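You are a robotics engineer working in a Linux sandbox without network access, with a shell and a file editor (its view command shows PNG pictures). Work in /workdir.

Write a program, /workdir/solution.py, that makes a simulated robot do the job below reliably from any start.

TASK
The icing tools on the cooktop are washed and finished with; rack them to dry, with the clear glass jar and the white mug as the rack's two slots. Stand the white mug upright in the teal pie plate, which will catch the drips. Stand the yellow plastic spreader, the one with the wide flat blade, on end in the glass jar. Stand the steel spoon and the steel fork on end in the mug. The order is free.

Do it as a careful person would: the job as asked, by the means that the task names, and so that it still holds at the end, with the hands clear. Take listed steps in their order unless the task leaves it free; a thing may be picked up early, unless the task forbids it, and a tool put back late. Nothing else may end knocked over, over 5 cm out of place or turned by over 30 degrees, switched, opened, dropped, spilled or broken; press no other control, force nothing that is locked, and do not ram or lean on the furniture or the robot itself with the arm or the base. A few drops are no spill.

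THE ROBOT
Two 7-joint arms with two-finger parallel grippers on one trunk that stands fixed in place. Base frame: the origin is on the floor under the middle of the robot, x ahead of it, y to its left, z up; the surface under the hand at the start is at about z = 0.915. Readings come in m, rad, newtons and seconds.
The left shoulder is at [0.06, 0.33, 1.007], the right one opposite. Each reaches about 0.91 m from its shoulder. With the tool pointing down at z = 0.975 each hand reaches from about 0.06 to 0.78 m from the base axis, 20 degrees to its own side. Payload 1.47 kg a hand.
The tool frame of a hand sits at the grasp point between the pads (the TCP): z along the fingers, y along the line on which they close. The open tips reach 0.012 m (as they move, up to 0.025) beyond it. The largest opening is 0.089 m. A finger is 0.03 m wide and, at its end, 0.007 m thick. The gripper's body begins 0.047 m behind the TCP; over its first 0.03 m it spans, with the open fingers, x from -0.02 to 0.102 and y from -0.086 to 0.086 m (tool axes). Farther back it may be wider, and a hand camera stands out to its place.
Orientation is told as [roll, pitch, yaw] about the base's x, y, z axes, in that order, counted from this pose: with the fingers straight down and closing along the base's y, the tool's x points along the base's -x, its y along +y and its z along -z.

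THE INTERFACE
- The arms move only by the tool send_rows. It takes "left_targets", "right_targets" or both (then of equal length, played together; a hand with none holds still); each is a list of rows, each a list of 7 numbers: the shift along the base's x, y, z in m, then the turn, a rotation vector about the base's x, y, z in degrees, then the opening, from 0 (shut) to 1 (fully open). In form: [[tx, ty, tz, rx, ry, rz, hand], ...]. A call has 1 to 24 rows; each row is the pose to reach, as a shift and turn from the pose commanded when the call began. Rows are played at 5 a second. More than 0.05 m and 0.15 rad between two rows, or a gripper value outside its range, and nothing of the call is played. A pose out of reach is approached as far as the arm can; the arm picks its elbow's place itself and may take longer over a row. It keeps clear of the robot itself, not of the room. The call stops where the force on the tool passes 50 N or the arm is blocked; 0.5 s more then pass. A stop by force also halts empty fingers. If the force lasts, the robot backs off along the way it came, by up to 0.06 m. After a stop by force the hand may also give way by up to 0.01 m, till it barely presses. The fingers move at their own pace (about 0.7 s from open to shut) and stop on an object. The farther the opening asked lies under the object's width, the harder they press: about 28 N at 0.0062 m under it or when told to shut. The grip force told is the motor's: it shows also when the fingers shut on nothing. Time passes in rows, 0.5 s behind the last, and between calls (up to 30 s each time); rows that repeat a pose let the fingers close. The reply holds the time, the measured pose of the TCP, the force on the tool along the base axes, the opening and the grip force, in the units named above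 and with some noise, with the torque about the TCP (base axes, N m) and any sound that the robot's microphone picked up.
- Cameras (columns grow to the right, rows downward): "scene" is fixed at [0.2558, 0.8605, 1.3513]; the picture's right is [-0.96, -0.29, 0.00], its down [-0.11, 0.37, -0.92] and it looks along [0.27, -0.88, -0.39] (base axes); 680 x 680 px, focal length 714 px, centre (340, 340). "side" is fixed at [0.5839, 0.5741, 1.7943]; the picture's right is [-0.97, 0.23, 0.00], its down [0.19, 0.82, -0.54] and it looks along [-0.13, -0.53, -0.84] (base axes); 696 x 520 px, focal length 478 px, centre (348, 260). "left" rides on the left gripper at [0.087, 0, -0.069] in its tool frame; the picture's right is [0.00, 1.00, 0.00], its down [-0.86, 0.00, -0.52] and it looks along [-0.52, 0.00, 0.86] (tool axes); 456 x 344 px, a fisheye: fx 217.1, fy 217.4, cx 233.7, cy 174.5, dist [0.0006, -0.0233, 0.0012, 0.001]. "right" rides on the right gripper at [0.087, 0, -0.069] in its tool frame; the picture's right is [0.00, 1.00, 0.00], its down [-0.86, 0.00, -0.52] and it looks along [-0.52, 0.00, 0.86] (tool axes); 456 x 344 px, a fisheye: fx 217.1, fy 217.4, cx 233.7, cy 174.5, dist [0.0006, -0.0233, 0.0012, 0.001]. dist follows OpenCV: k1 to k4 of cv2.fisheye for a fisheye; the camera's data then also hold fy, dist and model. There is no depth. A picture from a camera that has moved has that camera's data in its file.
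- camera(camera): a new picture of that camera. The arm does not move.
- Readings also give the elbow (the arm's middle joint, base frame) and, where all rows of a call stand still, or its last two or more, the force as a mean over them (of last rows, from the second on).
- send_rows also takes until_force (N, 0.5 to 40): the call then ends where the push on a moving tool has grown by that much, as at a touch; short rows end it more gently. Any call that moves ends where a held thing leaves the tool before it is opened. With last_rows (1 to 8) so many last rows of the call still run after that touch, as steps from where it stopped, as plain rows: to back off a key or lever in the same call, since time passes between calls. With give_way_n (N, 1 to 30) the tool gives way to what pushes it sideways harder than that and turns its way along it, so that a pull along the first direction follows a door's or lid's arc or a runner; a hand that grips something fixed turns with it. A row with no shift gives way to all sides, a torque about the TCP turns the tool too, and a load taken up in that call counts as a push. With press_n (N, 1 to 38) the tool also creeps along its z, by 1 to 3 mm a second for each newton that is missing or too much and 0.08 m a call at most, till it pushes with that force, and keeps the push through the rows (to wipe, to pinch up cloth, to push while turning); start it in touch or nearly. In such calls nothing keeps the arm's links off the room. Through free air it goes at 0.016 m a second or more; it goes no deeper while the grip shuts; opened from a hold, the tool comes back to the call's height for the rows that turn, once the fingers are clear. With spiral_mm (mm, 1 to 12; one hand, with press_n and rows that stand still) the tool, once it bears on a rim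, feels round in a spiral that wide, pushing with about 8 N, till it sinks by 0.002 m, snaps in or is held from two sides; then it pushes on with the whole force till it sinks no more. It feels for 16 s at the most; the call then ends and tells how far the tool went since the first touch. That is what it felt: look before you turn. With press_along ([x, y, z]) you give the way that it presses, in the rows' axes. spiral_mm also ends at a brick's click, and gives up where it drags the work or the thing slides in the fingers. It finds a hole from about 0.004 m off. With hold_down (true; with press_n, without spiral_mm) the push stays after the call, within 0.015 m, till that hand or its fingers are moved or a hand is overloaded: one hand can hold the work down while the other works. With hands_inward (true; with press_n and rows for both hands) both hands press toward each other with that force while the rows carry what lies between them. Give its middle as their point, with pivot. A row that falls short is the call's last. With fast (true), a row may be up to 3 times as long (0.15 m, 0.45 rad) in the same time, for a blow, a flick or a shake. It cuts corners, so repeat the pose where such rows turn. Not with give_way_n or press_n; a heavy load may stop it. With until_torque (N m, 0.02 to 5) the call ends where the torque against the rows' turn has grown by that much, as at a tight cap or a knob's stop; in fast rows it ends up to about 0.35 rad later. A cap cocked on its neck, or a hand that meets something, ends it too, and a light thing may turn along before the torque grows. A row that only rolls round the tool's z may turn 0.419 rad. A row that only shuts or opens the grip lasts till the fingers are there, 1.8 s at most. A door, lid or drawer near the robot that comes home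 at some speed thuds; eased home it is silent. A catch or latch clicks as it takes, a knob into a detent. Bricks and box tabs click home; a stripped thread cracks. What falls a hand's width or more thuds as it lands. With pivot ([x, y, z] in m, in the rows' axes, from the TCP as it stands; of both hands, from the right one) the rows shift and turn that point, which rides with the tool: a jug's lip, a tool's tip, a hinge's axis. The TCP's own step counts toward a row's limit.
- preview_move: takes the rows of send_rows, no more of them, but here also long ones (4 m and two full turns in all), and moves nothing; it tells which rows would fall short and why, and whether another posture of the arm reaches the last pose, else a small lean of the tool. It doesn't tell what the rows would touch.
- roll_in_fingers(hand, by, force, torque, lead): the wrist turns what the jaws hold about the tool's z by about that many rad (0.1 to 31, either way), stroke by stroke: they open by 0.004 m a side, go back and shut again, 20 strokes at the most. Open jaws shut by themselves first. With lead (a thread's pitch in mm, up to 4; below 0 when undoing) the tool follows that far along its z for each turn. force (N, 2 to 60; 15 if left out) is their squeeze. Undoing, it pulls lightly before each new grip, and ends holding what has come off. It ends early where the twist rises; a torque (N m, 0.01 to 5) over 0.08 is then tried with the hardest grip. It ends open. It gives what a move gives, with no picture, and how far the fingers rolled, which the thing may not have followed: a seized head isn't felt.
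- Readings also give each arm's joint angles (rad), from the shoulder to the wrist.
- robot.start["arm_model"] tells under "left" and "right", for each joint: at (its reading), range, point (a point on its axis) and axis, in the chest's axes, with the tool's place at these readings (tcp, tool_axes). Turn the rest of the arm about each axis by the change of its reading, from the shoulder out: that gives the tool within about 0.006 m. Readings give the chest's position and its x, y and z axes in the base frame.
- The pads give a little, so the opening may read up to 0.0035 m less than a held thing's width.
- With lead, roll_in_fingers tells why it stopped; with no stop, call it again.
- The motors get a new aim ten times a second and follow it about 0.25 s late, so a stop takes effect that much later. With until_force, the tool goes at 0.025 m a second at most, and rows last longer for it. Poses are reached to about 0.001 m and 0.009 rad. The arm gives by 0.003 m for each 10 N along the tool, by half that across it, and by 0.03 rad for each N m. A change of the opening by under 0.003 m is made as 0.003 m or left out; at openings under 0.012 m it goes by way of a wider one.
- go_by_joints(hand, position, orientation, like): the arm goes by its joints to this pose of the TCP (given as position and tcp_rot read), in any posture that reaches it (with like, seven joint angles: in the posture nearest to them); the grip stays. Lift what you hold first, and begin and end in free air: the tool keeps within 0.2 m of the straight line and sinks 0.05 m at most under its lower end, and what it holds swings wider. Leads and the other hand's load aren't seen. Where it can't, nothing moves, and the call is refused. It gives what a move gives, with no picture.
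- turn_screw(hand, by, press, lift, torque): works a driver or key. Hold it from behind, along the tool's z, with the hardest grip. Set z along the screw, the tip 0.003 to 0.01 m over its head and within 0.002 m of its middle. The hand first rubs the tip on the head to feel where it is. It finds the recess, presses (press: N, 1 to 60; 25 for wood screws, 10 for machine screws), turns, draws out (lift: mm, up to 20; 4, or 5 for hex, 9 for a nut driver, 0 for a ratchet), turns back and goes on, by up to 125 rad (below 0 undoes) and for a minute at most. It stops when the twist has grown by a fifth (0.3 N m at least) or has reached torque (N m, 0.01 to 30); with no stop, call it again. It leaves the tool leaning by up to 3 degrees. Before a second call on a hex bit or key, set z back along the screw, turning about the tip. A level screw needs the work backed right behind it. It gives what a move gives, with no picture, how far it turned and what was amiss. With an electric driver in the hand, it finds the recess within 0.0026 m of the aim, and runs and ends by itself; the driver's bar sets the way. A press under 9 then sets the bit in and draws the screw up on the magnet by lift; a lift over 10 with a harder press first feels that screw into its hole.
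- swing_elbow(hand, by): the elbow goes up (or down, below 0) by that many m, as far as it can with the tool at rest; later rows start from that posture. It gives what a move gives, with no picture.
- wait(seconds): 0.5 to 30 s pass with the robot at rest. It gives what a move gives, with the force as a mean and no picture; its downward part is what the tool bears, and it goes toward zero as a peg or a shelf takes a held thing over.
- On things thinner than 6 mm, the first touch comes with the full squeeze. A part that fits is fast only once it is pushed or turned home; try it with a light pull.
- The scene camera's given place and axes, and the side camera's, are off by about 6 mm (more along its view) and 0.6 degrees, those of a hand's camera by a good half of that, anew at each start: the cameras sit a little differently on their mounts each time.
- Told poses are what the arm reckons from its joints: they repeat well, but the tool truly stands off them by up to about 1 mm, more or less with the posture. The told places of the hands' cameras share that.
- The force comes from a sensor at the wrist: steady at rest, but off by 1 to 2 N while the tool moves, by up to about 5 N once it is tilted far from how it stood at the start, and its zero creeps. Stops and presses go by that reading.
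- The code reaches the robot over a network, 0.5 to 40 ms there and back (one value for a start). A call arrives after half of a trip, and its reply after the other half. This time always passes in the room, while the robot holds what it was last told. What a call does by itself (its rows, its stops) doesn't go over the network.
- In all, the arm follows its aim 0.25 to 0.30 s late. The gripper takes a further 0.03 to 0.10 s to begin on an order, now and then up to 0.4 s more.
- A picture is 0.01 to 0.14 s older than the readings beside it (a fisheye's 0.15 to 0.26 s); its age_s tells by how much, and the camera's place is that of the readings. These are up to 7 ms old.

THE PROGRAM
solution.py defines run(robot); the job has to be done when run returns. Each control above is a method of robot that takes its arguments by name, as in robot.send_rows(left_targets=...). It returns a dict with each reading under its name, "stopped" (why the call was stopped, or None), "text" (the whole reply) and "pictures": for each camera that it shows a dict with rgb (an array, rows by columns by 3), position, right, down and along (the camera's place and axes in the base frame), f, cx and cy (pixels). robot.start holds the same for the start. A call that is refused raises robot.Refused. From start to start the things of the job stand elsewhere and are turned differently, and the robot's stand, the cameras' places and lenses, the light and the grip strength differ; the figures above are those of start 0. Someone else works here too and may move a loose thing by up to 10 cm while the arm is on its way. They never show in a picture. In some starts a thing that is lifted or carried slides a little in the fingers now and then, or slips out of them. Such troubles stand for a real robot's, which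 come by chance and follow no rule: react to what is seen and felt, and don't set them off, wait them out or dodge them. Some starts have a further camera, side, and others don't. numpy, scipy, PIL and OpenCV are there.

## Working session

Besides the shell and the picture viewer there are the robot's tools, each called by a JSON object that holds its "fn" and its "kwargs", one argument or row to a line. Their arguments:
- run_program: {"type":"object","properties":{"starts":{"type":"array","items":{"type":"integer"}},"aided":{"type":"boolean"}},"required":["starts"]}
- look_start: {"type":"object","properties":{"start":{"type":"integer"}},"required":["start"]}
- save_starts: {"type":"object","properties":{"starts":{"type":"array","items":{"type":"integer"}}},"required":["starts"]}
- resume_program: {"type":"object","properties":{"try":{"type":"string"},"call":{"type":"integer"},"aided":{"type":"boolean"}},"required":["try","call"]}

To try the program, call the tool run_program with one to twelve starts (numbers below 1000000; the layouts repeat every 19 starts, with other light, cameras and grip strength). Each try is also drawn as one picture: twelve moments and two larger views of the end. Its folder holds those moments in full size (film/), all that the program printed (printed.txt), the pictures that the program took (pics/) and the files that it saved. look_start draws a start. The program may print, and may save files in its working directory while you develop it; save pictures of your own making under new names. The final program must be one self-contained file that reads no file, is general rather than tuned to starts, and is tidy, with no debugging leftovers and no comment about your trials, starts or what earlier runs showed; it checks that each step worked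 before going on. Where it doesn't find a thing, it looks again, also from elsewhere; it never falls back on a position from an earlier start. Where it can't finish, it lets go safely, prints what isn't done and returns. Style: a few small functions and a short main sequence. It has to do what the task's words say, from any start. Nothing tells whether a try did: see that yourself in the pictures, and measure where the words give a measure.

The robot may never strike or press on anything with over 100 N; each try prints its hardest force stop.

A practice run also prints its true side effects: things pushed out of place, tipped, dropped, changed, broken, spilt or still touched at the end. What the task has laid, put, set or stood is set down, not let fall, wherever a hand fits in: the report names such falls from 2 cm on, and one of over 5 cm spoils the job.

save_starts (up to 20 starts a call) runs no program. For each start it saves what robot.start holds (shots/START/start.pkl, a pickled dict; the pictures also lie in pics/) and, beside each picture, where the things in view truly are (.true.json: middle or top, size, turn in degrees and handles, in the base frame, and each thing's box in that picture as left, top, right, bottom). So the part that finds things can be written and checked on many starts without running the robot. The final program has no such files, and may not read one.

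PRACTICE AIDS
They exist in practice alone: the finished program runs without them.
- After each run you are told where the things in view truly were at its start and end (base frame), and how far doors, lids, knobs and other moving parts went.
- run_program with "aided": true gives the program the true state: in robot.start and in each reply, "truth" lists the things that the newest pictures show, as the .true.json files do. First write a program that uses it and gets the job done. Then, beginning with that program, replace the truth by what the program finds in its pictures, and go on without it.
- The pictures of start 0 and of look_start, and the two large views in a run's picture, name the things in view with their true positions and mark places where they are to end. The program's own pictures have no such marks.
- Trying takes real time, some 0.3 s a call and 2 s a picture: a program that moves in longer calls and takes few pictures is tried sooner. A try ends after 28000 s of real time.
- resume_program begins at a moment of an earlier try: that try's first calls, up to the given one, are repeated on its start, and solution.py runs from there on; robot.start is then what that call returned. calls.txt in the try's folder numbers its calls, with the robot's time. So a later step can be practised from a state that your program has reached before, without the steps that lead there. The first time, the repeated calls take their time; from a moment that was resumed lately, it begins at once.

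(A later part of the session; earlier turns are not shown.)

{"fn": "run_program", "kwargs": {
  "starts": [3006,4002,4003,4004,4005,4006,4007,4008,4009,4010,4011,4012],
  "aided": false
}}

```text
start 3006: the program ran to its end; ended at 277 s after 166 calls; force stops 0; side effects: none; picture: runs/021_start3006/film.png
truly, at the start (base frame, m): mug middle [0.551, -0.305, 0.962], turned -178.0 degrees; pie plate middle [0.56, 0.005, 0.93], turned -90.0 degrees; plastic spreader middle [0.608, 0.227, 0.923], turned 173.0 degrees; cream jar top [0.581, -0.151, 0.919], turned 168.0 degrees; spoon middle [0.836, 0.139, 0.924], turned 52.0 degrees; mug range top [0.569, -0.304, 0.922], turned -178.0 degrees; fork middle [0.558, 0.314, 0.926], turned -178.0 degrees; glass jar middle [0.581, -0.151, 0.982], turned 168.0 degrees; silver mixer whisk middle [0.765, -0.15, 1.076], turned to -0.0 degrees (shut 0.0, open 360.0)
truly, at the end (base frame, m): mug middle [0.564, -0.014, 0.966], turned -85.0 degrees; pie plate middle [0.56, 0.005, 0.93], turned -90.0 degrees; plastic spreader middle [0.583, -0.152, 1.009], turned 65.0 degrees; cream jar top [0.581, -0.149, 0.919], turned 168.0 degrees; spoon middle [0.59, 0.008, 1.008], turned -135.0 degrees; mug range top [0.562, 0.004, 0.926], turned -85.0 degrees; fork middle [0.583, 0.022, 1.007], turned -145.0 degrees; glass jar middle [0.581, -0.149, 0.982], turned 168.0 degrees; silver mixer whisk middle [0.765, -0.15, 1.076], turned to -0.0 degrees (shut 0.0, open 360.0); mixing bowl middle [0.765, -0.15, 1.026], turned -90.0 degrees; silver mixer head middle [0.83, -0.15, 1.258], turned to -0.0 degrees (shut 0.0, open 50.0)
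truly, parts that move: silver mixer whisk turns from 0 (shut) to 360 (open) degrees: -0 at the start, -0 to -0 on the way, -0 at the end; silver mixer head turns from 0 (shut) to 50 (open) degrees: -0 at the start, -0 to -0 on the way, -0 at the end; silver mixer speed dial turns from 0 (shut) to 120 (open) degrees: 0 at the start, 0 to 0 on the way, 0 at the end; front left burner knob turns from 0 (shut) to 270 (open) degrees: 0 at the start, 0 to 0 on the way, 0 at the end; back left burner knob turns from 0 (shut) to 270 (open) degrees: 0 at the start, 0 to 0 on the way, 0 at the end; front right burner knob turns from 0 (shut) to 270 (open) degrees: 0 at the start, 0 to 0 on the way, 0 at the end; back right burner knob turns from 0 (shut) to 270 (open) degrees: 0 at the start, 0 to 0 on the way, 0 at the end; oven dial turns from 0 (shut) to 280 (open) degrees: 0 at the start, 0 to 0 on the way, 0 at the end
With the spreader: the spreader slipped out.
With the spoon: the spoon slipped out.

start 4002: the program ran to its end; ended at 186 s after 124 calls; force stops 0; side effects: none; picture: runs/021_start4002/film.png
truly, at the start (base frame, m): mug middle [0.471, -0.349, 0.962], turned 150.0 degrees; pie plate middle [0.46, 0.005, 0.93], turned -90.0 degrees; plastic spreader middle [0.5, 0.17, 0.923], turned 0.0 degrees; cream jar top [0.453, -0.161, 0.919], turned 112.0 degrees; spoon middle [0.703, 0.209, 0.924], turned 122.0 degrees; mug range top [0.487, -0.358, 0.922], turned 150.0 degrees; fork middle [0.476, 0.335, 0.926], turned 176.0 degrees; glass jar middle [0.453, -0.161, 0.982], turned 112.0 degrees; silver mixer whisk middle [0.665, -0.15, 1.076], turned to -0.0 degrees (shut 0.0, open 360.0); mixing bowl middle [0.665, -0.15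, 1.026], turned -90.0 degrees; silver mixer head middle [0.73, -0.15, 1.258], turned to -0.0 degrees (shut 0.0, open 50.0); silver mixer speed dial middle [0.77, -0.075, 1.26], turned to 0.0 degrees (shut 0.0, open 120.0)
truly, at the end (base frame, m): mug middle [0.449, 0.01, 0.966], turned 159.0 degrees; pie plate middle [0.46, 0.005, 0.93], turned -90.0 degrees; plastic spreader middle [0.453, -0.16, 1.009], turned -16.0 degrees; cream jar top [0.453, -0.161, 0.919], turned 112.0 degrees; spoon middle [0.439, -0.007, 1.005], turned 30.0 degrees; mug range top [0.465, 0.004, 0.926], turned 159.0 degrees; fork middle [0.448, -0.017, 1.007], turned 48.0 degrees; glass jar middle [0.453, -0.161, 0.982], turned 112.0 degrees; silver mixer whisk middle [0.665, -0.15, 1.076], turned to -0.0 degrees (shut 0.0, open 360.0); mixing bowl middle [0.665, -0.15, 1.026], turned -90.0 degrees; silver mixer head middle [0.73, -0.15, 1.258], turned to -0.0 degrees (shut 0.0, open 50.0)
truly, parts that move: silver mixer whisk turns from 0 (shut) to 360 (open) degrees: -0 at the start, -0 to -0 on the way, -0 at the end; silver mixer head turns from 0 (shut) to 50 (open) degrees: -0 at the start, -0 to -0 on the way, -0 at the end; silver mixer speed dial turns from 0 (shut) to 120 (open) degrees: 0 at the start, 0 to 0 on the way, 0 at the end; front left burner knob turns from 0 (shut) to 270 (open) degrees: 0 at the start, 0 to 0 on the way, 0 at the end; oven dial turns from 0 (shut) to 280 (open) degrees: 0 at the start, 0 to 0 on the way, 0 at the end; back left burner knob turns from 0 (shut) to 270 (open) degrees: 0 at the start, 0 to 0 on the way, 0 at the end; back right burner knob turns from 0 (shut) to 270 (open) degrees: 0 at the start, 0 to 0 on the way, 0 at the end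; oven door turns from 0 (shut) to 88 (open) degrees: -0 at the start, -0 to -0 on the way, -0 at the end

start 4003: the program ran to its end; ended at 215 s after 139 calls; force stops 0; side effects: none; picture: runs/021_start4003/film.png
truly, at the start (base frame, m): mug middle [0.552, -0.332, 0.962], turned -177.0 degrees; pie plate middle [0.46, 0.005, 0.93], turned -90.0 degrees; plastic spreader middle [0.55, 0.191, 0.923], turned -5.0 degrees; cream jar top [0.499, -0.165, 0.919], turned 106.0 degrees; spoon middle [0.819, 0.107, 0.924], turned -115.0 degrees; mug range top [0.57, -0.331, 0.922], turned -177.0 degrees; fork middle [0.481, 0.304, 0.926], turned 170.0 degrees; glass jar middle [0.499, -0.165, 0.982], turned 106.0 degrees; silver mixer whisk middle [0.665, -0.15, 1.076], turned to -0.0 degrees (shut 0.0, open 360.0); mixing bowl middle [0.665, -0.15, 1.026], turned -90.0 degrees; silver mixer head middle [0.73, -0.15, 1.258], turned to -0.0 degrees (shut 0.0, open 50.0); silver mixer speed dial middle [0.77, -0.075, 1.26], turned to 0.0 degrees (shut 0.0, open 120.0); stand mixer middle [0.72, -0.15, 1.052], turned -90.0 degrees
truly, at the end (base frame, m): mug middle [0.447, -0.008, 0.966], turned -142.0 degrees; pie plate middle [0.46, 0.005, 0.93], turned -90.0 degrees; plastic spreader middle [0.501, -0.165, 1.009], turned 128.0 degrees; cream jar top [0.499, -0.165, 0.919], turned 106.0 degrees; spoon middle [0.453, -0.02, 1.007], turned 56.0 degrees; mug range top [0.461, 0.003, 0.926], turned -142.0 degrees; fork middle [0.44, -0.013, 1.006], turned 36.0 degrees; glass jar middle [0.499, -0.165, 0.982], turned 106.0 degrees; silver mixer whisk middle [0.665, -0.15, 1.076], turned to -0.0 degrees (shut 0.0, open 360.0);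 mixing bowl middle [0.665, -0.15, 1.026], turned -90.0 degrees; silver mixer head middle [0.73, -0.15, 1.258], turned to -0.0 degrees (shut 0.0, open 50.0)
truly, parts that move: silver mixer whisk turns from 0 (shut) to 360 (open) degrees: -0 at the start, -0 to -0 on the way, -0 at the end; silver mixer head turns from 0 (shut) to 50 (open) degrees: -0 at the start, -0 to -0 on the way, -0 at the end; silver mixer speed dial turns from 0 (shut) to 120 (open) degrees: 0 at the start, 0 to 0 on the way, 0 at the end; front left burner knob turns from 0 (shut) to 270 (open) degrees: 0 at the start, 0 to 0 on the way, 0 at the end; oven dial turns from 0 (shut) to 280 (open) degrees: 0 at the start, 0 to 0 on the way, 0 at the end; back left burner knob turns from 0 (shut) to 270 (open) degrees: 0 at the start, 0 to 0 on the way, 0 at the end; front right burner knob turns from 0 (shut) to 270 (open) degrees: 0 at the start, 0 to 0 on the way, 0 at the end; oven door turns from 0 (shut) to 88 (open) degrees: -0 at the start, -0 to -0 on the way, -0 at the end
With the spoon: the fingers missed the spoon.

start 4004: the program ran to its end; ended at 202 s after 130 calls; force stops 0; side effects: none; picture: runs/021_start4004/film.png
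truly, at the start (base frame, m): mug middle [0.65, -0.363, 0.962], turned -171.0 degrees; pie plate middle [0.51, 0.005, 0.93], turned -90.0 degrees; plastic spreader middle [0.548, 0.194, 0.923], turned 155.0 degrees; cream jar top [0.495, -0.275, 0.919], turned 63.0 degrees; spoon middle [0.816, 0.224, 0.924], turned 63.0 degrees; mug range top [0.668, -0.36, 0.922], turned -171.0 degrees; fork middle [0.564, 0.305, 0.926], turned -175.0 degrees; glass jar middle [0.495, -0.275, 0.982], turned 63.0 degrees; silver mixer whisk middle [0.715, -0.15, 1.076], turned to -0.0 degrees (shut 0.0, open 360.0); mixing bowl middle [0.715, -0.15, 1.026], turned -90.0 degrees; silver mixer head middle [0.78, -0.15, 1.258], turned to -0.0 degrees (shut 0.0, open 50.0)
truly, at the end (base frame, m): mug middle [0.499, 0.008, 0.966], turned -147.0 degrees; pie plate middle [0.51, 0.005, 0.93], turned -90.0 degrees; plastic spreader middle [0.495, -0.275, 1.009], turned -16.0 degrees; cream jar top [0.494, -0.274, 0.919], turned 62.0 degrees; spoon middle [0.506, 0.0, 1.011], turned 71.0 degrees; mug range top [0.514, 0.018, 0.926], turned -147.0 degrees; fork middle [0.501, -0.005, 1.006], turned 59.0 degrees; glass jar middle [0.494, -0.274, 0.982], turned 62.0 degrees; silver mixer whisk middle [0.715, -0.15, 1.076], turned to -0.0 degrees (shut 0.0, open 360.0); mixing bowl middle [0.715, -0.15, 1.026], turned -90.0 degrees; silver mixer head middle [0.78, -0.15, 1.258], turned to -0.0 degrees (shut 0.0, open 50.0); silver mixer speed dial middle [0.82, -0.075, 1.26], turned to 0.0 degrees (shut 0.0, open 120.0)
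truly, parts that move: silver mixer whisk turns from 0 (shut) to 360 (open) degrees: -0 at the start, -0 to -0 on the way, -0 at the end; silver mixer head turns from 0 (shut) to 50 (open) degrees: -0 at the start, -0 to -0 on the way, -0 at the end; silver mixer speed dial turns from 0 (shut) to 120 (open) degrees: 0 at the start, 0 to 0 on the way, 0 at the end; front left burner knob turns from 0 (shut) to 270 (open) degrees: 0 at the start, 0 to 0 on the way, 0 at the end; back left burner knob turns from 0 (shut) to 270 (open) degrees: 0 at the start, 0 to 0 on the way, 0 at the end; back right burner knob turns from 0 (shut) to 270 (open) degrees: 0 at the start, 0 to 0 on the way, 0 at the end; front right burner knob turns from 0 (shut) to 270 (open) degrees: 0 at the start, 0 to 0 on the way, 0 at the end; oven dial turns from 0 (shut) to 280 (open) degrees: 0 at the start, 0 to 0 on the way, 0 at the end

start 4005: the program ran to its end; ended at 210 s after 144 calls; force stops 0; side effects: none; picture: runs/021_start4005/film.png
truly, at the start (base frame, m): mug middle [0.513, -0.297, 0.962], turned 99.0 degrees; pie plate middle [0.46, 0.055, 0.93], turned -90.0 degrees; plastic spreader middle [0.431, 0.235, 0.923], turned 5.0 degrees; cream jar top [0.441, -0.118, 0.919], turned 32.0 degrees; spoon middle [0.696, 0.119, 0.924], turned 35.0 degrees; mug range top [0.516, -0.315, 0.922], turned 99.0 degrees; fork middle [0.661, 0.389, 0.926], turned -165.0 degrees; glass jar middle [0.441, -0.118, 0.982], turned 32.0 degrees; silver mixer whisk middle [0.665, -0.1, 1.076], turned to -0.0 degrees (shut 0.0, open 360.0); mixing bowl middle [0.665, -0.1, 1.026], turned -90.0 degrees; silver mixer head middle [0.73, -0.1, 1.258], turned to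 -0.0 degrees (shut 0.0, open 50.0); silver mixer speed dial middle [0.77, -0.025, 1.26], turned to 0.0 degrees (shut 0.0, open 120.0); stand mixer middle [0.72, -0.1, 1.052], turned -90.0 degrees
truly, at the end (base frame, m): mug middle [0.444, 0.059, 0.966], turned 167.0 degrees; pie plate middle [0.46, 0.055, 0.93], turned -90.0 degrees; plastic spreader middle [0.441, -0.118, 1.009], turned 78.0 degrees; cream jar top [0.441, -0.119, 0.919], turned 33.0 degrees; spoon middle [0.444, 0.04, 1.008], turned 38.0 degrees; mug range top [0.461, 0.054, 0.926], turned 167.0 degrees; fork middle [0.439, 0.04, 1.007], turned 31.0 degrees; glass jar middle [0.441, -0.119, 0.982], turned 33.0 degrees; silver mixer whisk middle [0.665, -0.1, 1.076], turned to -0.0 degrees (shut 0.0, open 360.0); mixing bowl middle [0.665, -0.1, 1.026], turned -90.0 degrees; silver mixer head middle [0.73, -0.1, 1.258], turned to -0.0 degrees (shut 0.0, open 50.0)
truly, parts that move: silver mixer whisk turns from 0 (shut) to 360 (open) degrees: -0 at the start, -0 to -0 on the way, -0 at the end; silver mixer head turns from 0 (shut) to 50 (open) degrees: -0 at the start, -0 to -0 on the way, -0 at the end; silver mixer speed dial turns from 0 (shut) to 120 (open) degrees: 0 at the start, 0 to 0 on the way, 0 at the end; front left burner knob turns from 0 (shut) to 270 (open) degrees: 0 at the start, 0 to 0 on the way, 0 at the end; back left burner knob turns from 0 (shut) to 270 (open) degrees: 0 at the start, 0 to 0 on the way, 0 at the end; back right burner knob turns from 0 (shut) to 270 (open) degrees: 0 at the start, 0 to 0 on the way, 0 at the end; front right burner knob turns from 0 (shut) to 270 (open) degrees: 0 at the start, 0 to 0 on the way, 0 at the end; oven dial turns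 from 0 (shut) to 280 (open) degrees: 0 at the start, 0 to 0 on the way, 0 at the end
With the spreader: the hands met something at the spreader's blade.
With the spreader: the hands met something at the spreader's blade.

start 4006: the program ran to its end; ended at 265 s after 164 calls; force stops 0; side effects: none; picture: runs/021_start4006/film.png
truly, at the start (base frame, m): mug middle [0.684, -0.338, 0.962], turned 143.0 degrees; pie plate middle [0.46, 0.005, 0.93], turned -90.0 degrees; plastic spreader middle [0.436, 0.26, 0.923], turned 85.0 degrees; cream jar top [0.496, -0.167, 0.919], turned -136.0 degrees; spoon middle [0.701, 0.075, 0.924], turned -88.0 degrees; mug range top [0.698, -0.349, 0.922], turned 143.0 degrees; fork middle [0.728, 0.284, 0.926], turned -122.0 degrees; glass jar middle [0.496, -0.167, 0.982], turned -136.0 degrees; silver mixer whisk middle [0.665, -0.15, 1.076], turned to -0.0 degrees (shut 0.0, open 360.0); mixing bowl middle [0.665, -0.15, 1.026], turned -90.0 degrees; silver mixer head middle [0.73, -0.15, 1.258], turned to -0.0 degrees (shut 0.0, open 50.0); silver mixer speed dial middle [0.77, -0.075, 1.26], turned to 0.0 degrees (shut 0.0, open 120.0)
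truly, at the end (base frame, m): mug middle [0.454, -0.011, 0.966], turned -124.0 degrees; pie plate middle [0.46, 0.005, 0.93], turned -90.0 degrees; plastic spreader middle [0.498, -0.168, 1.009], turned 66.0 degrees; cream jar top [0.496, -0.167, 0.919], turned -136.0 degrees; spoon middle [0.462, -0.016, 1.009], turned 91.0 degrees; fork middle [0.47, -0.022, 1.007], turned 102.0 degrees; glass jar middle [0.496, -0.167, 0.982], turned -136.0 degrees; silver mixer whisk middle [0.665, -0.15, 1.076], turned to -0.0 degrees (shut 0.0, open 360.0); mixing bowl middle [0.665, -0.15, 1.026], turned -90.0 degrees; silver mixer head middle [0.73, -0.15, 1.258], turned to -0.0 degrees (shut 0.0, open 50.0)
truly, parts that move: silver mixer whisk turns from 0 (shut) to 360 (open) degrees: -0 at the start, -0 to -0 on the way, -0 at the end; silver mixer head turns from 0 (shut) to 50 (open) degrees: -0 at the start, -0 to -0 on the way, -0 at the end; silver mixer speed dial turns from 0 (shut) to 120 (open) degrees: 0 at the start, 0 to 0 on the way, 0 at the end; front left burner knob turns from 0 (shut) to 270 (open) degrees: 0 at the start, 0 to 0 on the way, 0 at the end; back left burner knob turns from 0 (shut) to 270 (open) degrees: 0 at the start, 0 to 0 on the way, 0 at the end; front right burner knob turns from 0 (shut) to 270 (open) degrees: 0 at the start, 0 to 0 on the way, 0 at the end; back right burner knob turns from 0 (shut) to 270 (open) degrees: 0 at the start, 0 to 0 on the way, 0 at the end; oven dial turns from 0 (shut) to 280 (open) degrees: 0 at the start, 0 to 0 on the way, 0 at the end
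With the spoon: the spoon slipped out.

start 4007: the program ran to its end; ended at 270 s after 173 calls; force stops 0; side effects: none; picture: runs/021_start4007/film.png
truly, at the start (base frame, m): mug middle [0.578, -0.344, 0.962], turned -57.0 degrees; pie plate middle [0.381, -0.03, 0.93], turned 177.0 degrees; plastic spreader middle [0.673, 0.199, 0.923], turned 168.0 degrees; cream jar top [0.4, -0.205, 0.919], turned -90.0 degrees; spoon middle [0.819, 0.165, 0.924], turned -83.0 degrees; mug range top [0.568, -0.329, 0.922], turned -57.0 degrees; fork middle [0.639, 0.307, 0.926], turned -175.0 degrees; glass jar middle [0.4, -0.205, 0.982], turned -90.0 degrees; silver mixer whisk middle [0.615, -0.15, 1.076], turned to -0.0 degrees (shut 0.0, open 360.0); mixing bowl middle [0.615, -0.15, 1.026], turned -90.0 degrees; silver mixer head middle [0.68, -0.15, 1.258], turned to -0.0 degrees (shut 0.0, open 50.0); silver mixer speed dial middle [0.72, -0.075, 1.26], turned to 0.0 degrees (shut 0.0, open 120.0)
truly, at the end (base frame, m): mug middle [0.399, -0.035, 0.966], turned -11.0 degrees; pie plate middle [0.381, -0.03, 0.93], turned 177.0 degrees; plastic spreader middle [0.4, -0.206, 1.009], turned 123.0 degrees; cream jar top [0.4, -0.206, 0.919], turned -91.0 degrees; spoon middle [0.363, -0.054, 1.004], turned 48.0 degrees; mug range top [0.381, -0.032, 0.926], turned -11.0 degrees; fork middle [0.36, -0.047, 1.007], turned 33.0 degrees; glass jar middle [0.4, -0.206, 0.982], turned -91.0 degrees; silver mixer whisk middle [0.615, -0.15, 1.076], turned to -0.0 degrees (shut 0.0, open 360.0); mixing bowl middle [0.615, -0.15, 1.026], turned -90.0 degrees; silver mixer head middle [0.68, -0.15, 1.258], turned to -0.0 degrees (shut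 0.0, open 50.0); silver mixer speed dial middle [0.72, -0.075, 1.26], turned to 0.0 degrees (shut 0.0, open 120.0)
truly, parts that move: silver mixer whisk turns from 0 (shut) to 360 (open) degrees: -0 at the start, -0 to -0 on the way, -0 at the end; silver mixer head turns from 0 (shut) to 50 (open) degrees: -0 at the start, -0 to -0 on the way, -0 at the end; silver mixer speed dial turns from 0 (shut) to 120 (open) degrees: 0 at the start, 0 to 0 on the way, 0 at the end; front left burner knob turns from 0 (shut) to 270 (open) degrees: 0 at the start, 0 to 0 on the way, 0 at the end; back left burner knob turns from 0 (shut) to 270 (open) degrees: 0 at the start, 0 to 0 on the way, 0 at the end; oven dial turns from 0 (shut) to 280 (open) degrees: 0 at the start, 0 to 0 on the way, 0 at the end; front right burner knob turns from 0 (shut) to 270 (open) degrees: 0 at the start, 0 to 0 on the way, 0 at the end; back right burner knob turns from 0 (shut) to 270 (open) degrees: 0 at the start, 0 to 0 on the way, 0 at the end
With the spreader: the spreader slipped out.
With the spreader: the spreader slipped out.
With the spoon: the spoon slipped out.

start 4008: the program ran to its end; ended at 236 s after 154 calls; force stops 0; side effects: none; picture: runs/021_start4008/film.png
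truly, at the start (base frame, m): mug middle [0.498, -0.393, 0.962], turned -46.0 degrees; pie plate middle [0.51, -0.045, 0.93], turned -90.0 degrees; plastic spreader middle [0.762, -0.009, 0.923], turned 163.0 degrees; cream jar top [0.487, -0.2, 0.919], turned 48.0 degrees; spoon middle [0.759, 0.193, 0.924], turned -74.0 degrees; mug range top [0.486, -0.38, 0.922], turned -46.0 degrees; fork middle [0.527, 0.285, 0.926], turned -11.0 degrees; glass jar middle [0.487, -0.2, 0.982], turned 48.0 degrees; silver mixer whisk middle [0.715, -0.2, 1.076], turned to -0.0 degrees (shut 0.0, open 360.0); mixing bowl middle [0.715, -0.2, 1.026], turned -90.0 degrees; silver mixer head middle [0.78, -0.2, 1.258], turned to -0.0 degrees (shut 0.0, open 50.0)
truly, at the end (base frame, m): mug middle [0.521, -0.04, 0.966], turned 17.0 degrees; pie plate middle [0.51, -0.045, 0.93], turned -90.0 degrees; plastic spreader middle [0.488, -0.203, 1.009], turned 59.0 degrees; cream jar top [0.485, -0.201, 0.919], turned 46.0 degrees; spoon middle [0.529, -0.04, 1.008], turned 166.0 degrees; mug range top [0.504, -0.045, 0.926], turned 17.0 degrees; fork middle [0.528, -0.055, 1.007], turned 158.0 degrees; glass jar middle [0.485, -0.201, 0.982], turned 46.0 degrees; silver mixer whisk middle [0.715, -0.2, 1.076], turned to -0.0 degrees (shut 0.0, open 360.0); mixing bowl middle [0.715, -0.2, 1.026], turned -90.0 degrees; silver mixer head middle [0.78, -0.2, 1.258], turned to -0.0 degrees (shut 0.0, open 50.0)
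truly, parts that move: silver mixer whisk turns from 0 (shut) to 360 (open) degrees: -0 at the start, -0 to -0 on the way, -0 at the end; silver mixer head turns from 0 (shut) to 50 (open) degrees: -0 at the start, -0 to -0 on the way, -0 at the end; silver mixer speed dial turns from 0 (shut) to 120 (open) degrees: 0 at the start, 0 to 0 on the way, 0 at the end; front left burner knob turns from 0 (shut) to 270 (open) degrees: 0 at the start, 0 to 0 on the way, 0 at the end; back left burner knob turns from 0 (shut) to 270 (open) degrees: 0 at the start, 0 to 0 on the way, 0 at the end; back right burner knob turns from 0 (shut) to 270 (open) degrees: 0 at the start, 0 to 0 on the way, 0 at the end; front right burner knob turns from 0 (shut) to 270 (open) degrees: 0 at the start, 0 to 0 on the way, 0 at the end; oven dial turns from 0 (shut) to 280 (open) degrees: 0 at the start, 0 to 0 on the way, 0 at the end
With the spreader: the spreader is not between the fingers.

start 4009: the program ran to its end; ended at 226 s after 152 calls; force stops 0; side effects: none; picture: runs/021_start4009/film.png
truly, at the start (base frame, m): mug middle [0.451, -0.273, 0.962], turned -153.0 degrees; pie plate middle [0.46, 0.055, 0.93], turned -90.0 degrees; plastic spreader middle [0.663, 0.081, 0.923], turned 177.0 degrees; cream jar top [0.445, -0.109, 0.919], turned -170.0 degrees; spoon middle [0.699, 0.312, 0.924], turned -99.0 degrees; mug range top [0.467, -0.265, 0.922], turned -153.0 degrees; fork middle [0.556, 0.33, 0.926], turned 41.0 degrees; glass jar middle [0.445, -0.109, 0.982], turned -170.0 degrees; silver mixer whisk middle [0.665, -0.1, 1.076], turned to -0.0 degrees (shut 0.0, open 360.0); mixing bowl middle [0.665, -0.1, 1.026], turned -90.0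 degrees; silver mixer head middle [0.73, -0.1, 1.258], turned to -0.0 degrees (shut 0.0, open 50.0); silver mixer speed dial middle [0.77, -0.025, 1.26], turned to 0.0 degrees (shut 0.0, open 120.0)
truly, at the end (base frame, m): mug middle [0.465, 0.039, 0.966], turned -72.0 degrees; pie plate middle [0.46, 0.055, 0.93], turned -90.0 degrees; plastic spreader middle [0.447, -0.108, 1.009], turned 78.0 degrees; cream jar top [0.445, -0.107, 0.919], turned -169.0 degrees; spoon middle [0.469, 0.036, 1.008], turned 116.0 degrees; mug range top [0.459, 0.056, 0.926], turned -72.0 degrees; fork middle [0.47, 0.031, 1.007], turned 117.0 degrees; glass jar middle [0.445, -0.107, 0.982], turned -169.0 degrees; silver mixer whisk middle [0.665, -0.1, 1.076], turned to -0.0 degrees (shut 0.0, open 360.0); mixing bowl middle [0.665, -0.1, 1.026], turned -90.0 degrees; silver mixer head middle [0.73, -0.1, 1.258], turned to -0.0 degrees (shut 0.0, open 50.0)
truly, parts that move: silver mixer whisk turns from 0 (shut) to 360 (open) degrees: -0 at the start, -0 to -0 on the way, -0 at the end; silver mixer head turns from 0 (shut) to 50 (open) degrees: -0 at the start, -0 to -0 on the way, -0 at the end; silver mixer speed dial turns from 0 (shut) to 120 (open) degrees: 0 at the start, 0 to 0 on the way, 0 at the end; front left burner knob turns from 0 (shut) to 270 (open) degrees: 0 at the start, 0 to 0 on the way, 0 at the end; back left burner knob turns from 0 (shut) to 270 (open) degrees: 0 at the start, 0 to 0 on the way, 0 at the end; back right burner knob turns from 0 (shut) to 270 (open) degrees: 0 at the start, 0 to 0 on the way, 0 at the end; front right burner knob turns from 0 (shut) to 270 (open) degrees: 0 at the start, 0 to 0 on the way, 0 at the end; oven dial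 turns from 0 (shut) to 280 (open) degrees: 0 at the start, 0 to 0 on the way, 0 at the end
With the fork: the fork slipped out.

start 4010: the program ran to its end; ended at 208 s after 133 calls; force stops 0; side effects: none; picture: runs/021_start4010/film.png
truly, at the start (base frame, m): mug middle [0.677, -0.301, 0.962], turned 173.0 degrees; pie plate middle [0.489, -0.006, 0.93], turned -169.0 degrees; plastic spreader middle [0.62, 0.163, 0.923], turned 6.0 degrees; cream jar top [0.5, -0.155, 0.919], turned -90.0 degrees; spoon middle [0.861, 0.253, 0.924], turned -7.0 degrees; mug range top [0.695, -0.303, 0.922], turned 173.0 degrees; fork middle [0.642, 0.353, 0.926], turned 152.0 degrees; glass jar middle [0.5, -0.155, 0.982], turned -90.0 degrees; silver mixer whisk middle [0.715, -0.1, 1.076], turned to -0.0 degrees (shut 0.0, open 360.0); mixing bowl middle [0.715, -0.1, 1.026], turned -90.0 degrees; silver mixer head middle [0.78, -0.1, 1.258], turned to -0.0 degrees (shut 0.0, open 50.0)
truly, at the end (base frame, m): mug middle [0.492, -0.025, 0.966], turned -94.0 degrees; pie plate middle [0.489, -0.006, 0.93], turned -169.0 degrees; plastic spreader middle [0.5, -0.155, 1.009], turned -122.0 degrees; cream jar top [0.5, -0.154, 0.919], turned -90.0 degrees; spoon middle [0.482, -0.024, 1.007], turned 51.0 degrees; mug range top [0.494, -0.007, 0.926], turned -94.0 degrees; fork middle [0.476, -0.029, 1.009], turned 50.0 degrees; glass jar middle [0.5, -0.154, 0.982], turned -90.0 degrees; silver mixer whisk middle [0.715, -0.1, 1.076], turned to -0.0 degrees (shut 0.0, open 360.0); mixing bowl middle [0.715, -0.1, 1.026], turned -90.0 degrees; silver mixer head middle [0.78, -0.1, 1.258], turned to -0.0 degrees (shut 0.0, open 50.0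)
truly, parts that move: silver mixer whisk turns from 0 (shut) to 360 (open) degrees: -0 at the start, -0 to -0 on the way, -0 at the end; silver mixer head turns from 0 (shut) to 50 (open) degrees: -0 at the start, -0 to -0 on the way, -0 at the end; silver mixer speed dial turns from 0 (shut) to 120 (open) degrees: 0 at the start, 0 to 0 on the way, 0 at the end; front left burner knob turns from 0 (shut) to 270 (open) degrees: 0 at the start, 0 to 0 on the way, 0 at the end; back left burner knob turns from 0 (shut) to 270 (open) degrees: 0 at the start, 0 to 0 on the way, 0 at the end; back right burner knob turns from 0 (shut) to 270 (open) degrees: 0 at the start, 0 to 0 on the way, 0 at the end; front right burner knob turns from 0 (shut) to 270 (open) degrees: 0 at the start, 0 to 0 on the way, 0 at the end; oven door turns from 0 (shut) to 88 (open) degrees: -0 at the start, -0 to -0 on the way, -0 at the end

start 4011: the program ran to its end; ended at 308 s after 201 calls; force stops 0; side effects: none; picture: runs/021_start4011/film.png
truly, at the start (base frame, m): mug middle [0.578, -0.247, 0.962], turned 135.0 degrees; pie plate middle [0.56, 0.105, 0.93], turned -90.0 degrees; plastic spreader middle [0.84, 0.33, 0.923], turned -138.0 degrees; cream jar top [0.553, -0.058, 0.919], turned 147.0 degrees; spoon middle [0.766, 0.096, 0.924], turned 180.0 degrees; mug range top [0.591, -0.26, 0.922], turned 135.0 degrees; fork middle [0.628, 0.35, 0.926], turned 34.0 degrees; glass jar middle [0.553, -0.058, 0.982], turned 147.0 degrees; silver mixer whisk middle [0.765, -0.05, 1.076], turned to -0.0 degrees (shut 0.0, open 360.0)
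truly, at the end (base frame, m): mug middle [0.563, 0.096, 0.966], turned -93.0 degrees; pie plate middle [0.56, 0.105, 0.93], turned -90.0 degrees; plastic spreader middle [0.552, -0.061, 1.009], turned -133.0 degrees; cream jar top [0.552, -0.061, 0.919], turned 152.0 degrees; spoon middle [0.577, 0.097, 1.018], turned 143.0 degrees; mug range top [0.564, 0.114, 0.926], turned -93.0 degrees; fork middle [0.582, 0.093, 1.007], turned 130.0 degrees; glass jar middle [0.552, -0.061, 0.982], turned 152.0 degrees; silver mixer whisk middle [0.765, -0.05, 1.076], turned to -0.0 degrees (shut 0.0, open 360.0); mixing bowl middle [0.765, -0.05, 1.026], turned -90.0 degrees; silver mixer head middle [0.83, -0.05, 1.258], turned to -0.0 degrees (shut 0.0, open 50.0)
truly, parts that move: silver mixer whisk turns from 0 (shut) to 360 (open) degrees: -0 at the start, -0 to -0 on the way, -0 at the end; silver mixer head turns from 0 (shut) to 50 (open) degrees: -0 at the start, -0 to -0 on the way, -0 at the end; silver mixer speed dial turns from 0 (shut) to 120 (open) degrees: 0 at the start, 0 to 0 on the way, 0 at the end; front left burner knob turns from 0 (shut) to 270 (open) degrees: 0 at the start, 0 to 0 on the way, 0 at the end; back left burner knob turns from 0 (shut) to 270 (open) degrees: 0 at the start, 0 to 0 on the way, 0 at the end; oven door turns from 0 (shut) to 88 (open) degrees: -0 at the start, -0 to -0 on the way, -0 at the end; oven dial turns from 0 (shut) to 280 (open) degrees: 0 at the start, 0 to 0 on the way, 0 at the end; front right burner knob turns from 0 (shut) to 270 (open) degrees: 0 at the start, 0 to 0 on the way, 0 at the end
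With the spoon: the spoon slipped out.
With the spoon: the spoon slipped out.

start 4012: the program ran to its end; ended at 242 s after 155 calls; force stops 0; side effects: none; picture: runs/021_start4012/film.png
truly, at the start (base frame, m): mug middle [0.46, -0.358, 0.962], turned -179.0 degrees; pie plate middle [0.36, 0.005, 0.93], turned -90.0 degrees; plastic spreader middle [0.6, 0.2, 0.923], turned 71.0 degrees; cream jar top [0.386, -0.182, 0.919], turned 152.0 degrees; spoon middle [0.752, 0.111, 0.924], turned 94.0 degrees; mug range top [0.478, -0.358, 0.922], turned -179.0 degrees; fork middle [0.426, 0.239, 0.926], turned 25.0 degrees; glass jar middle [0.386, -0.182, 0.982], turned 152.0 degrees; silver mixer whisk middle [0.565, -0.15, 1.076], turned to -0.0 degrees (shut 0.0, open 360.0); mixing bowl middle [0.565, -0.15, 1.026], turned -90.0 degrees; silver mixer head middle [0.63, -0.15, 1.258], turned to -0.0 degrees (shut 0.0, open 50.0); silver mixer speed dial middle [0.67, -0.075, 1.26], turned to 0.0 degrees (shut 0.0, open 120.0); stand mixer middle [0.62, -0.15, 1.052], turned -90.0 degrees
truly, at the end (base frame, m): mug middle [0.348, -0.008, 0.966], turned -144.0 degrees; pie plate middle [0.36, 0.005, 0.93], turned -90.0 degrees; plastic spreader middle [0.386, -0.182, 1.009], turned -18.0 degrees; cream jar top [0.386, -0.183, 0.919], turned 151.0 degrees; spoon middle [0.367, -0.014, 1.021], turned 90.0 degrees; mug range top [0.362, 0.003, 0.926], turned -144.0 degrees; fork middle [0.371, -0.022, 1.007], turned 107.0 degrees; glass jar middle [0.386, -0.183, 0.982], turned 151.0 degrees; silver mixer whisk middle [0.565, -0.15, 1.076], turned to -0.0 degrees (shut 0.0, open 360.0); mixing bowl middle [0.565, -0.15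, 1.026], turned -90.0 degrees; silver mixer head middle [0.63, -0.15, 1.258], turned to -0.0 degrees (shut 0.0, open 50.0)
truly, parts that move: silver mixer whisk turns from 0 (shut) to 360 (open) degrees: -0 at the start, -0 to -0 on the way, -0 at the end; silver mixer head turns from 0 (shut) to 50 (open) degrees: -0 at the start, -0 to -0 on the way, -0 at the end; silver mixer speed dial turns from 0 (shut) to 120 (open) degrees: 0 at the start, 0 to 0 on the way, 0 at the end; front left burner knob turns from 0 (shut) to 270 (open) degrees: 0 at the start, 0 to 0 on the way, 0 at the end; back left burner knob turns from 0 (shut) to 270 (open) degrees: 0 at the start, 0 to 0 on the way, 0 at the end; oven dial turns from 0 (shut) to 280 (open) degrees: 0 at the start, 0 to 0 on the way, 0 at the end; back right burner knob turns from 0 (shut) to 270 (open) degrees: 0 at the start, 0 to 0 on the way, 0 at the end; front right burner knob turns from 0 (shut) to 270 (open) degrees: 0 at the start, 0 to 0 on the way, 0 at the end
With the spoon: the spoon is not between the fingers.
```

```bash
cd /workdir && python3 - <<'E'
import glob,cv2,numpy as np
ims=[]
for d in sorted(glob.glob('runs/021_*')):
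    im=cv2.imread(sorted(glob.glob(d+'/film/*.png'))[-1]); im=cv2.resize(im,(400,400),interpolation=cv2.INTER_AREA)
    im=(255*(im/255.)**.75).astype(np.uint8); cv2.putText(im,d[-4:],(5,20),0,.7,(60,60,255),2); ims.append(im)
cv2.imwrite('viz/ends021.jpg',np.vstack([np.hstack(ims[i:i+4]) for i in(0,4,8)]))
E
cmp solution.py runs/021_start4012/solution.py && echo "same file as run"; grep -nE "^(import|from) " solution.py; grep -nciE "truth|note\(|open\(|pickle|start [0-9]|earlier run|debug" solution.py; grep -c "slipped out" runs/021*/printed.txt | tr '\n' ' '; grep -l "Not done" runs/021*/printed.txt
```

```text
same file as run
5:import contextlib
6:import functools
8:import cv2
9:import numpy as np
10:from scipy import ndimage
11:from scipy.optimize import least_squares
12:from scipy.spatial.transform import Rotation
0
runs/021_start3006/printed.txt:2 runs/021_start4002/printed.txt:0 runs/021_start4003/printed.txt:0 runs/021_start4004/printed.txt:0 runs/021_start4005/printed.txt:0 runs/021_start4006/printed.txt:1 runs/021_start4007/printed.txt:3 runs/021_start4008/printed.txt:0 runs/021_start4009/printed.txt:1 runs/021_start4010/printed.txt:0 runs/021_start4011/printed.txt:2 runs/021_start4012/printed.txt:0 
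```

View /workdir/viz/ends021.jpg

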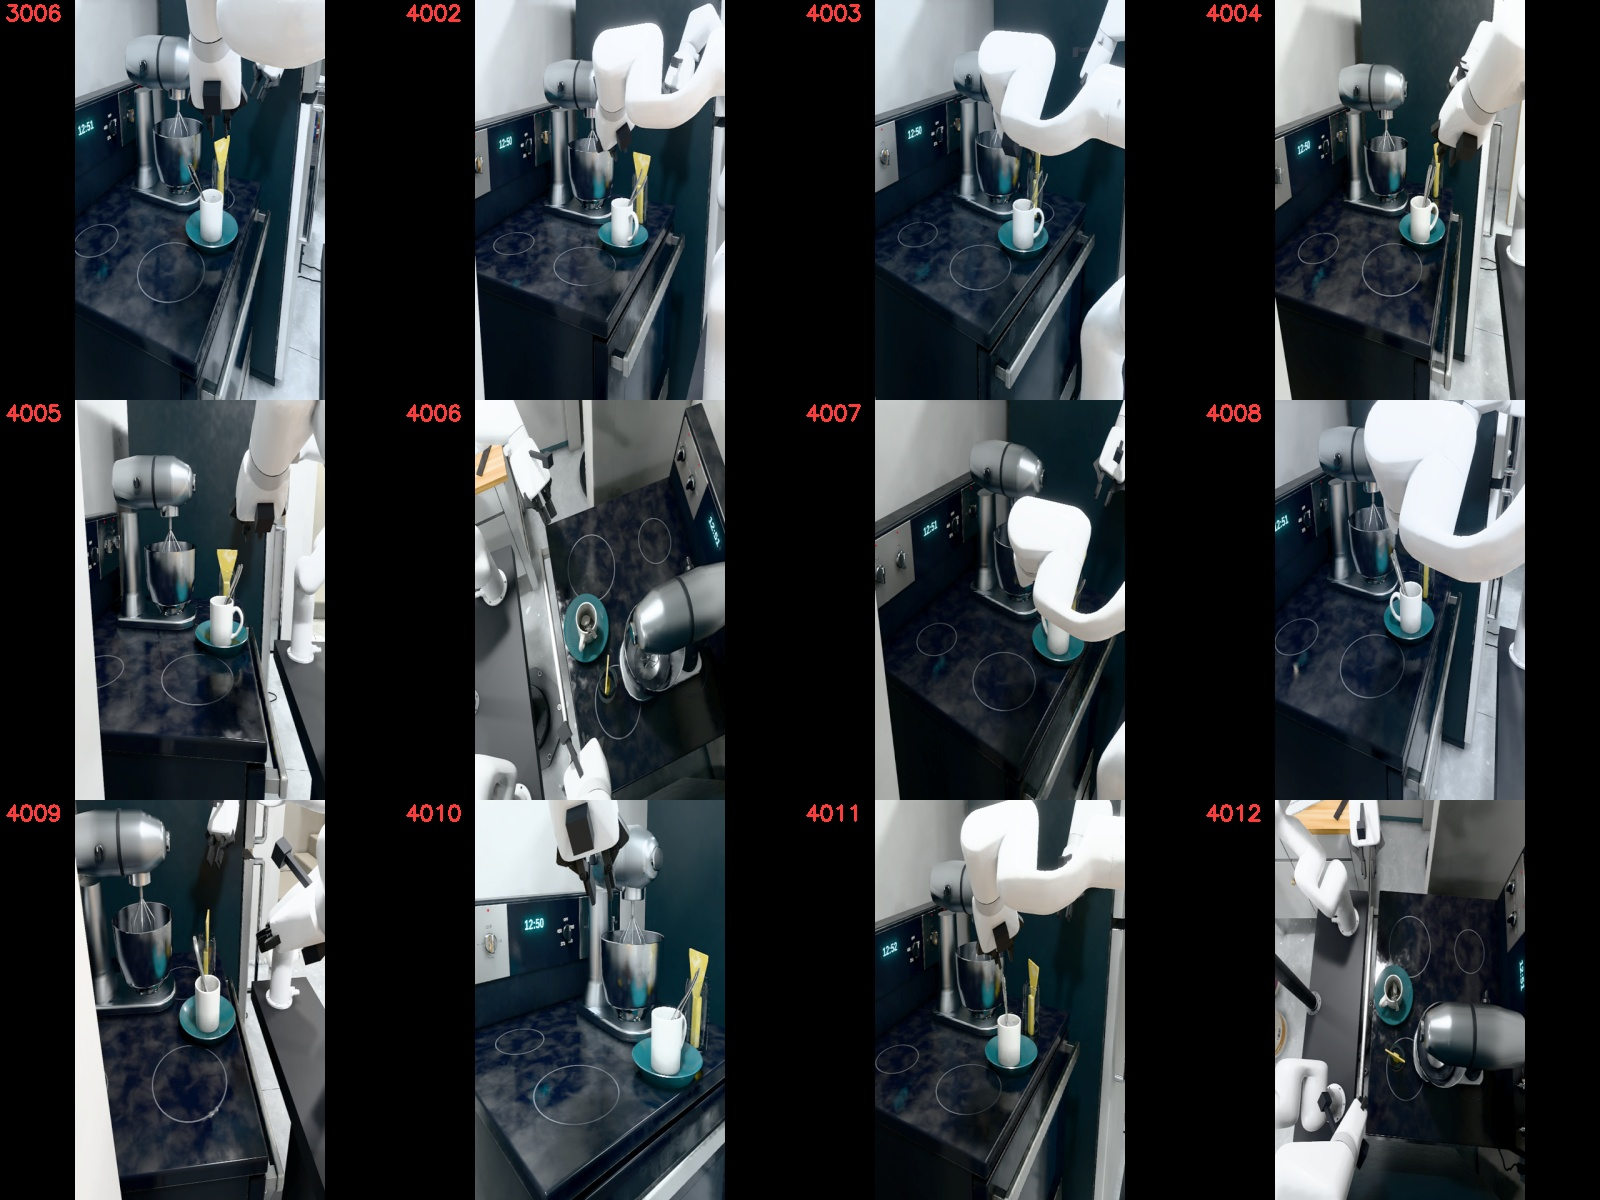

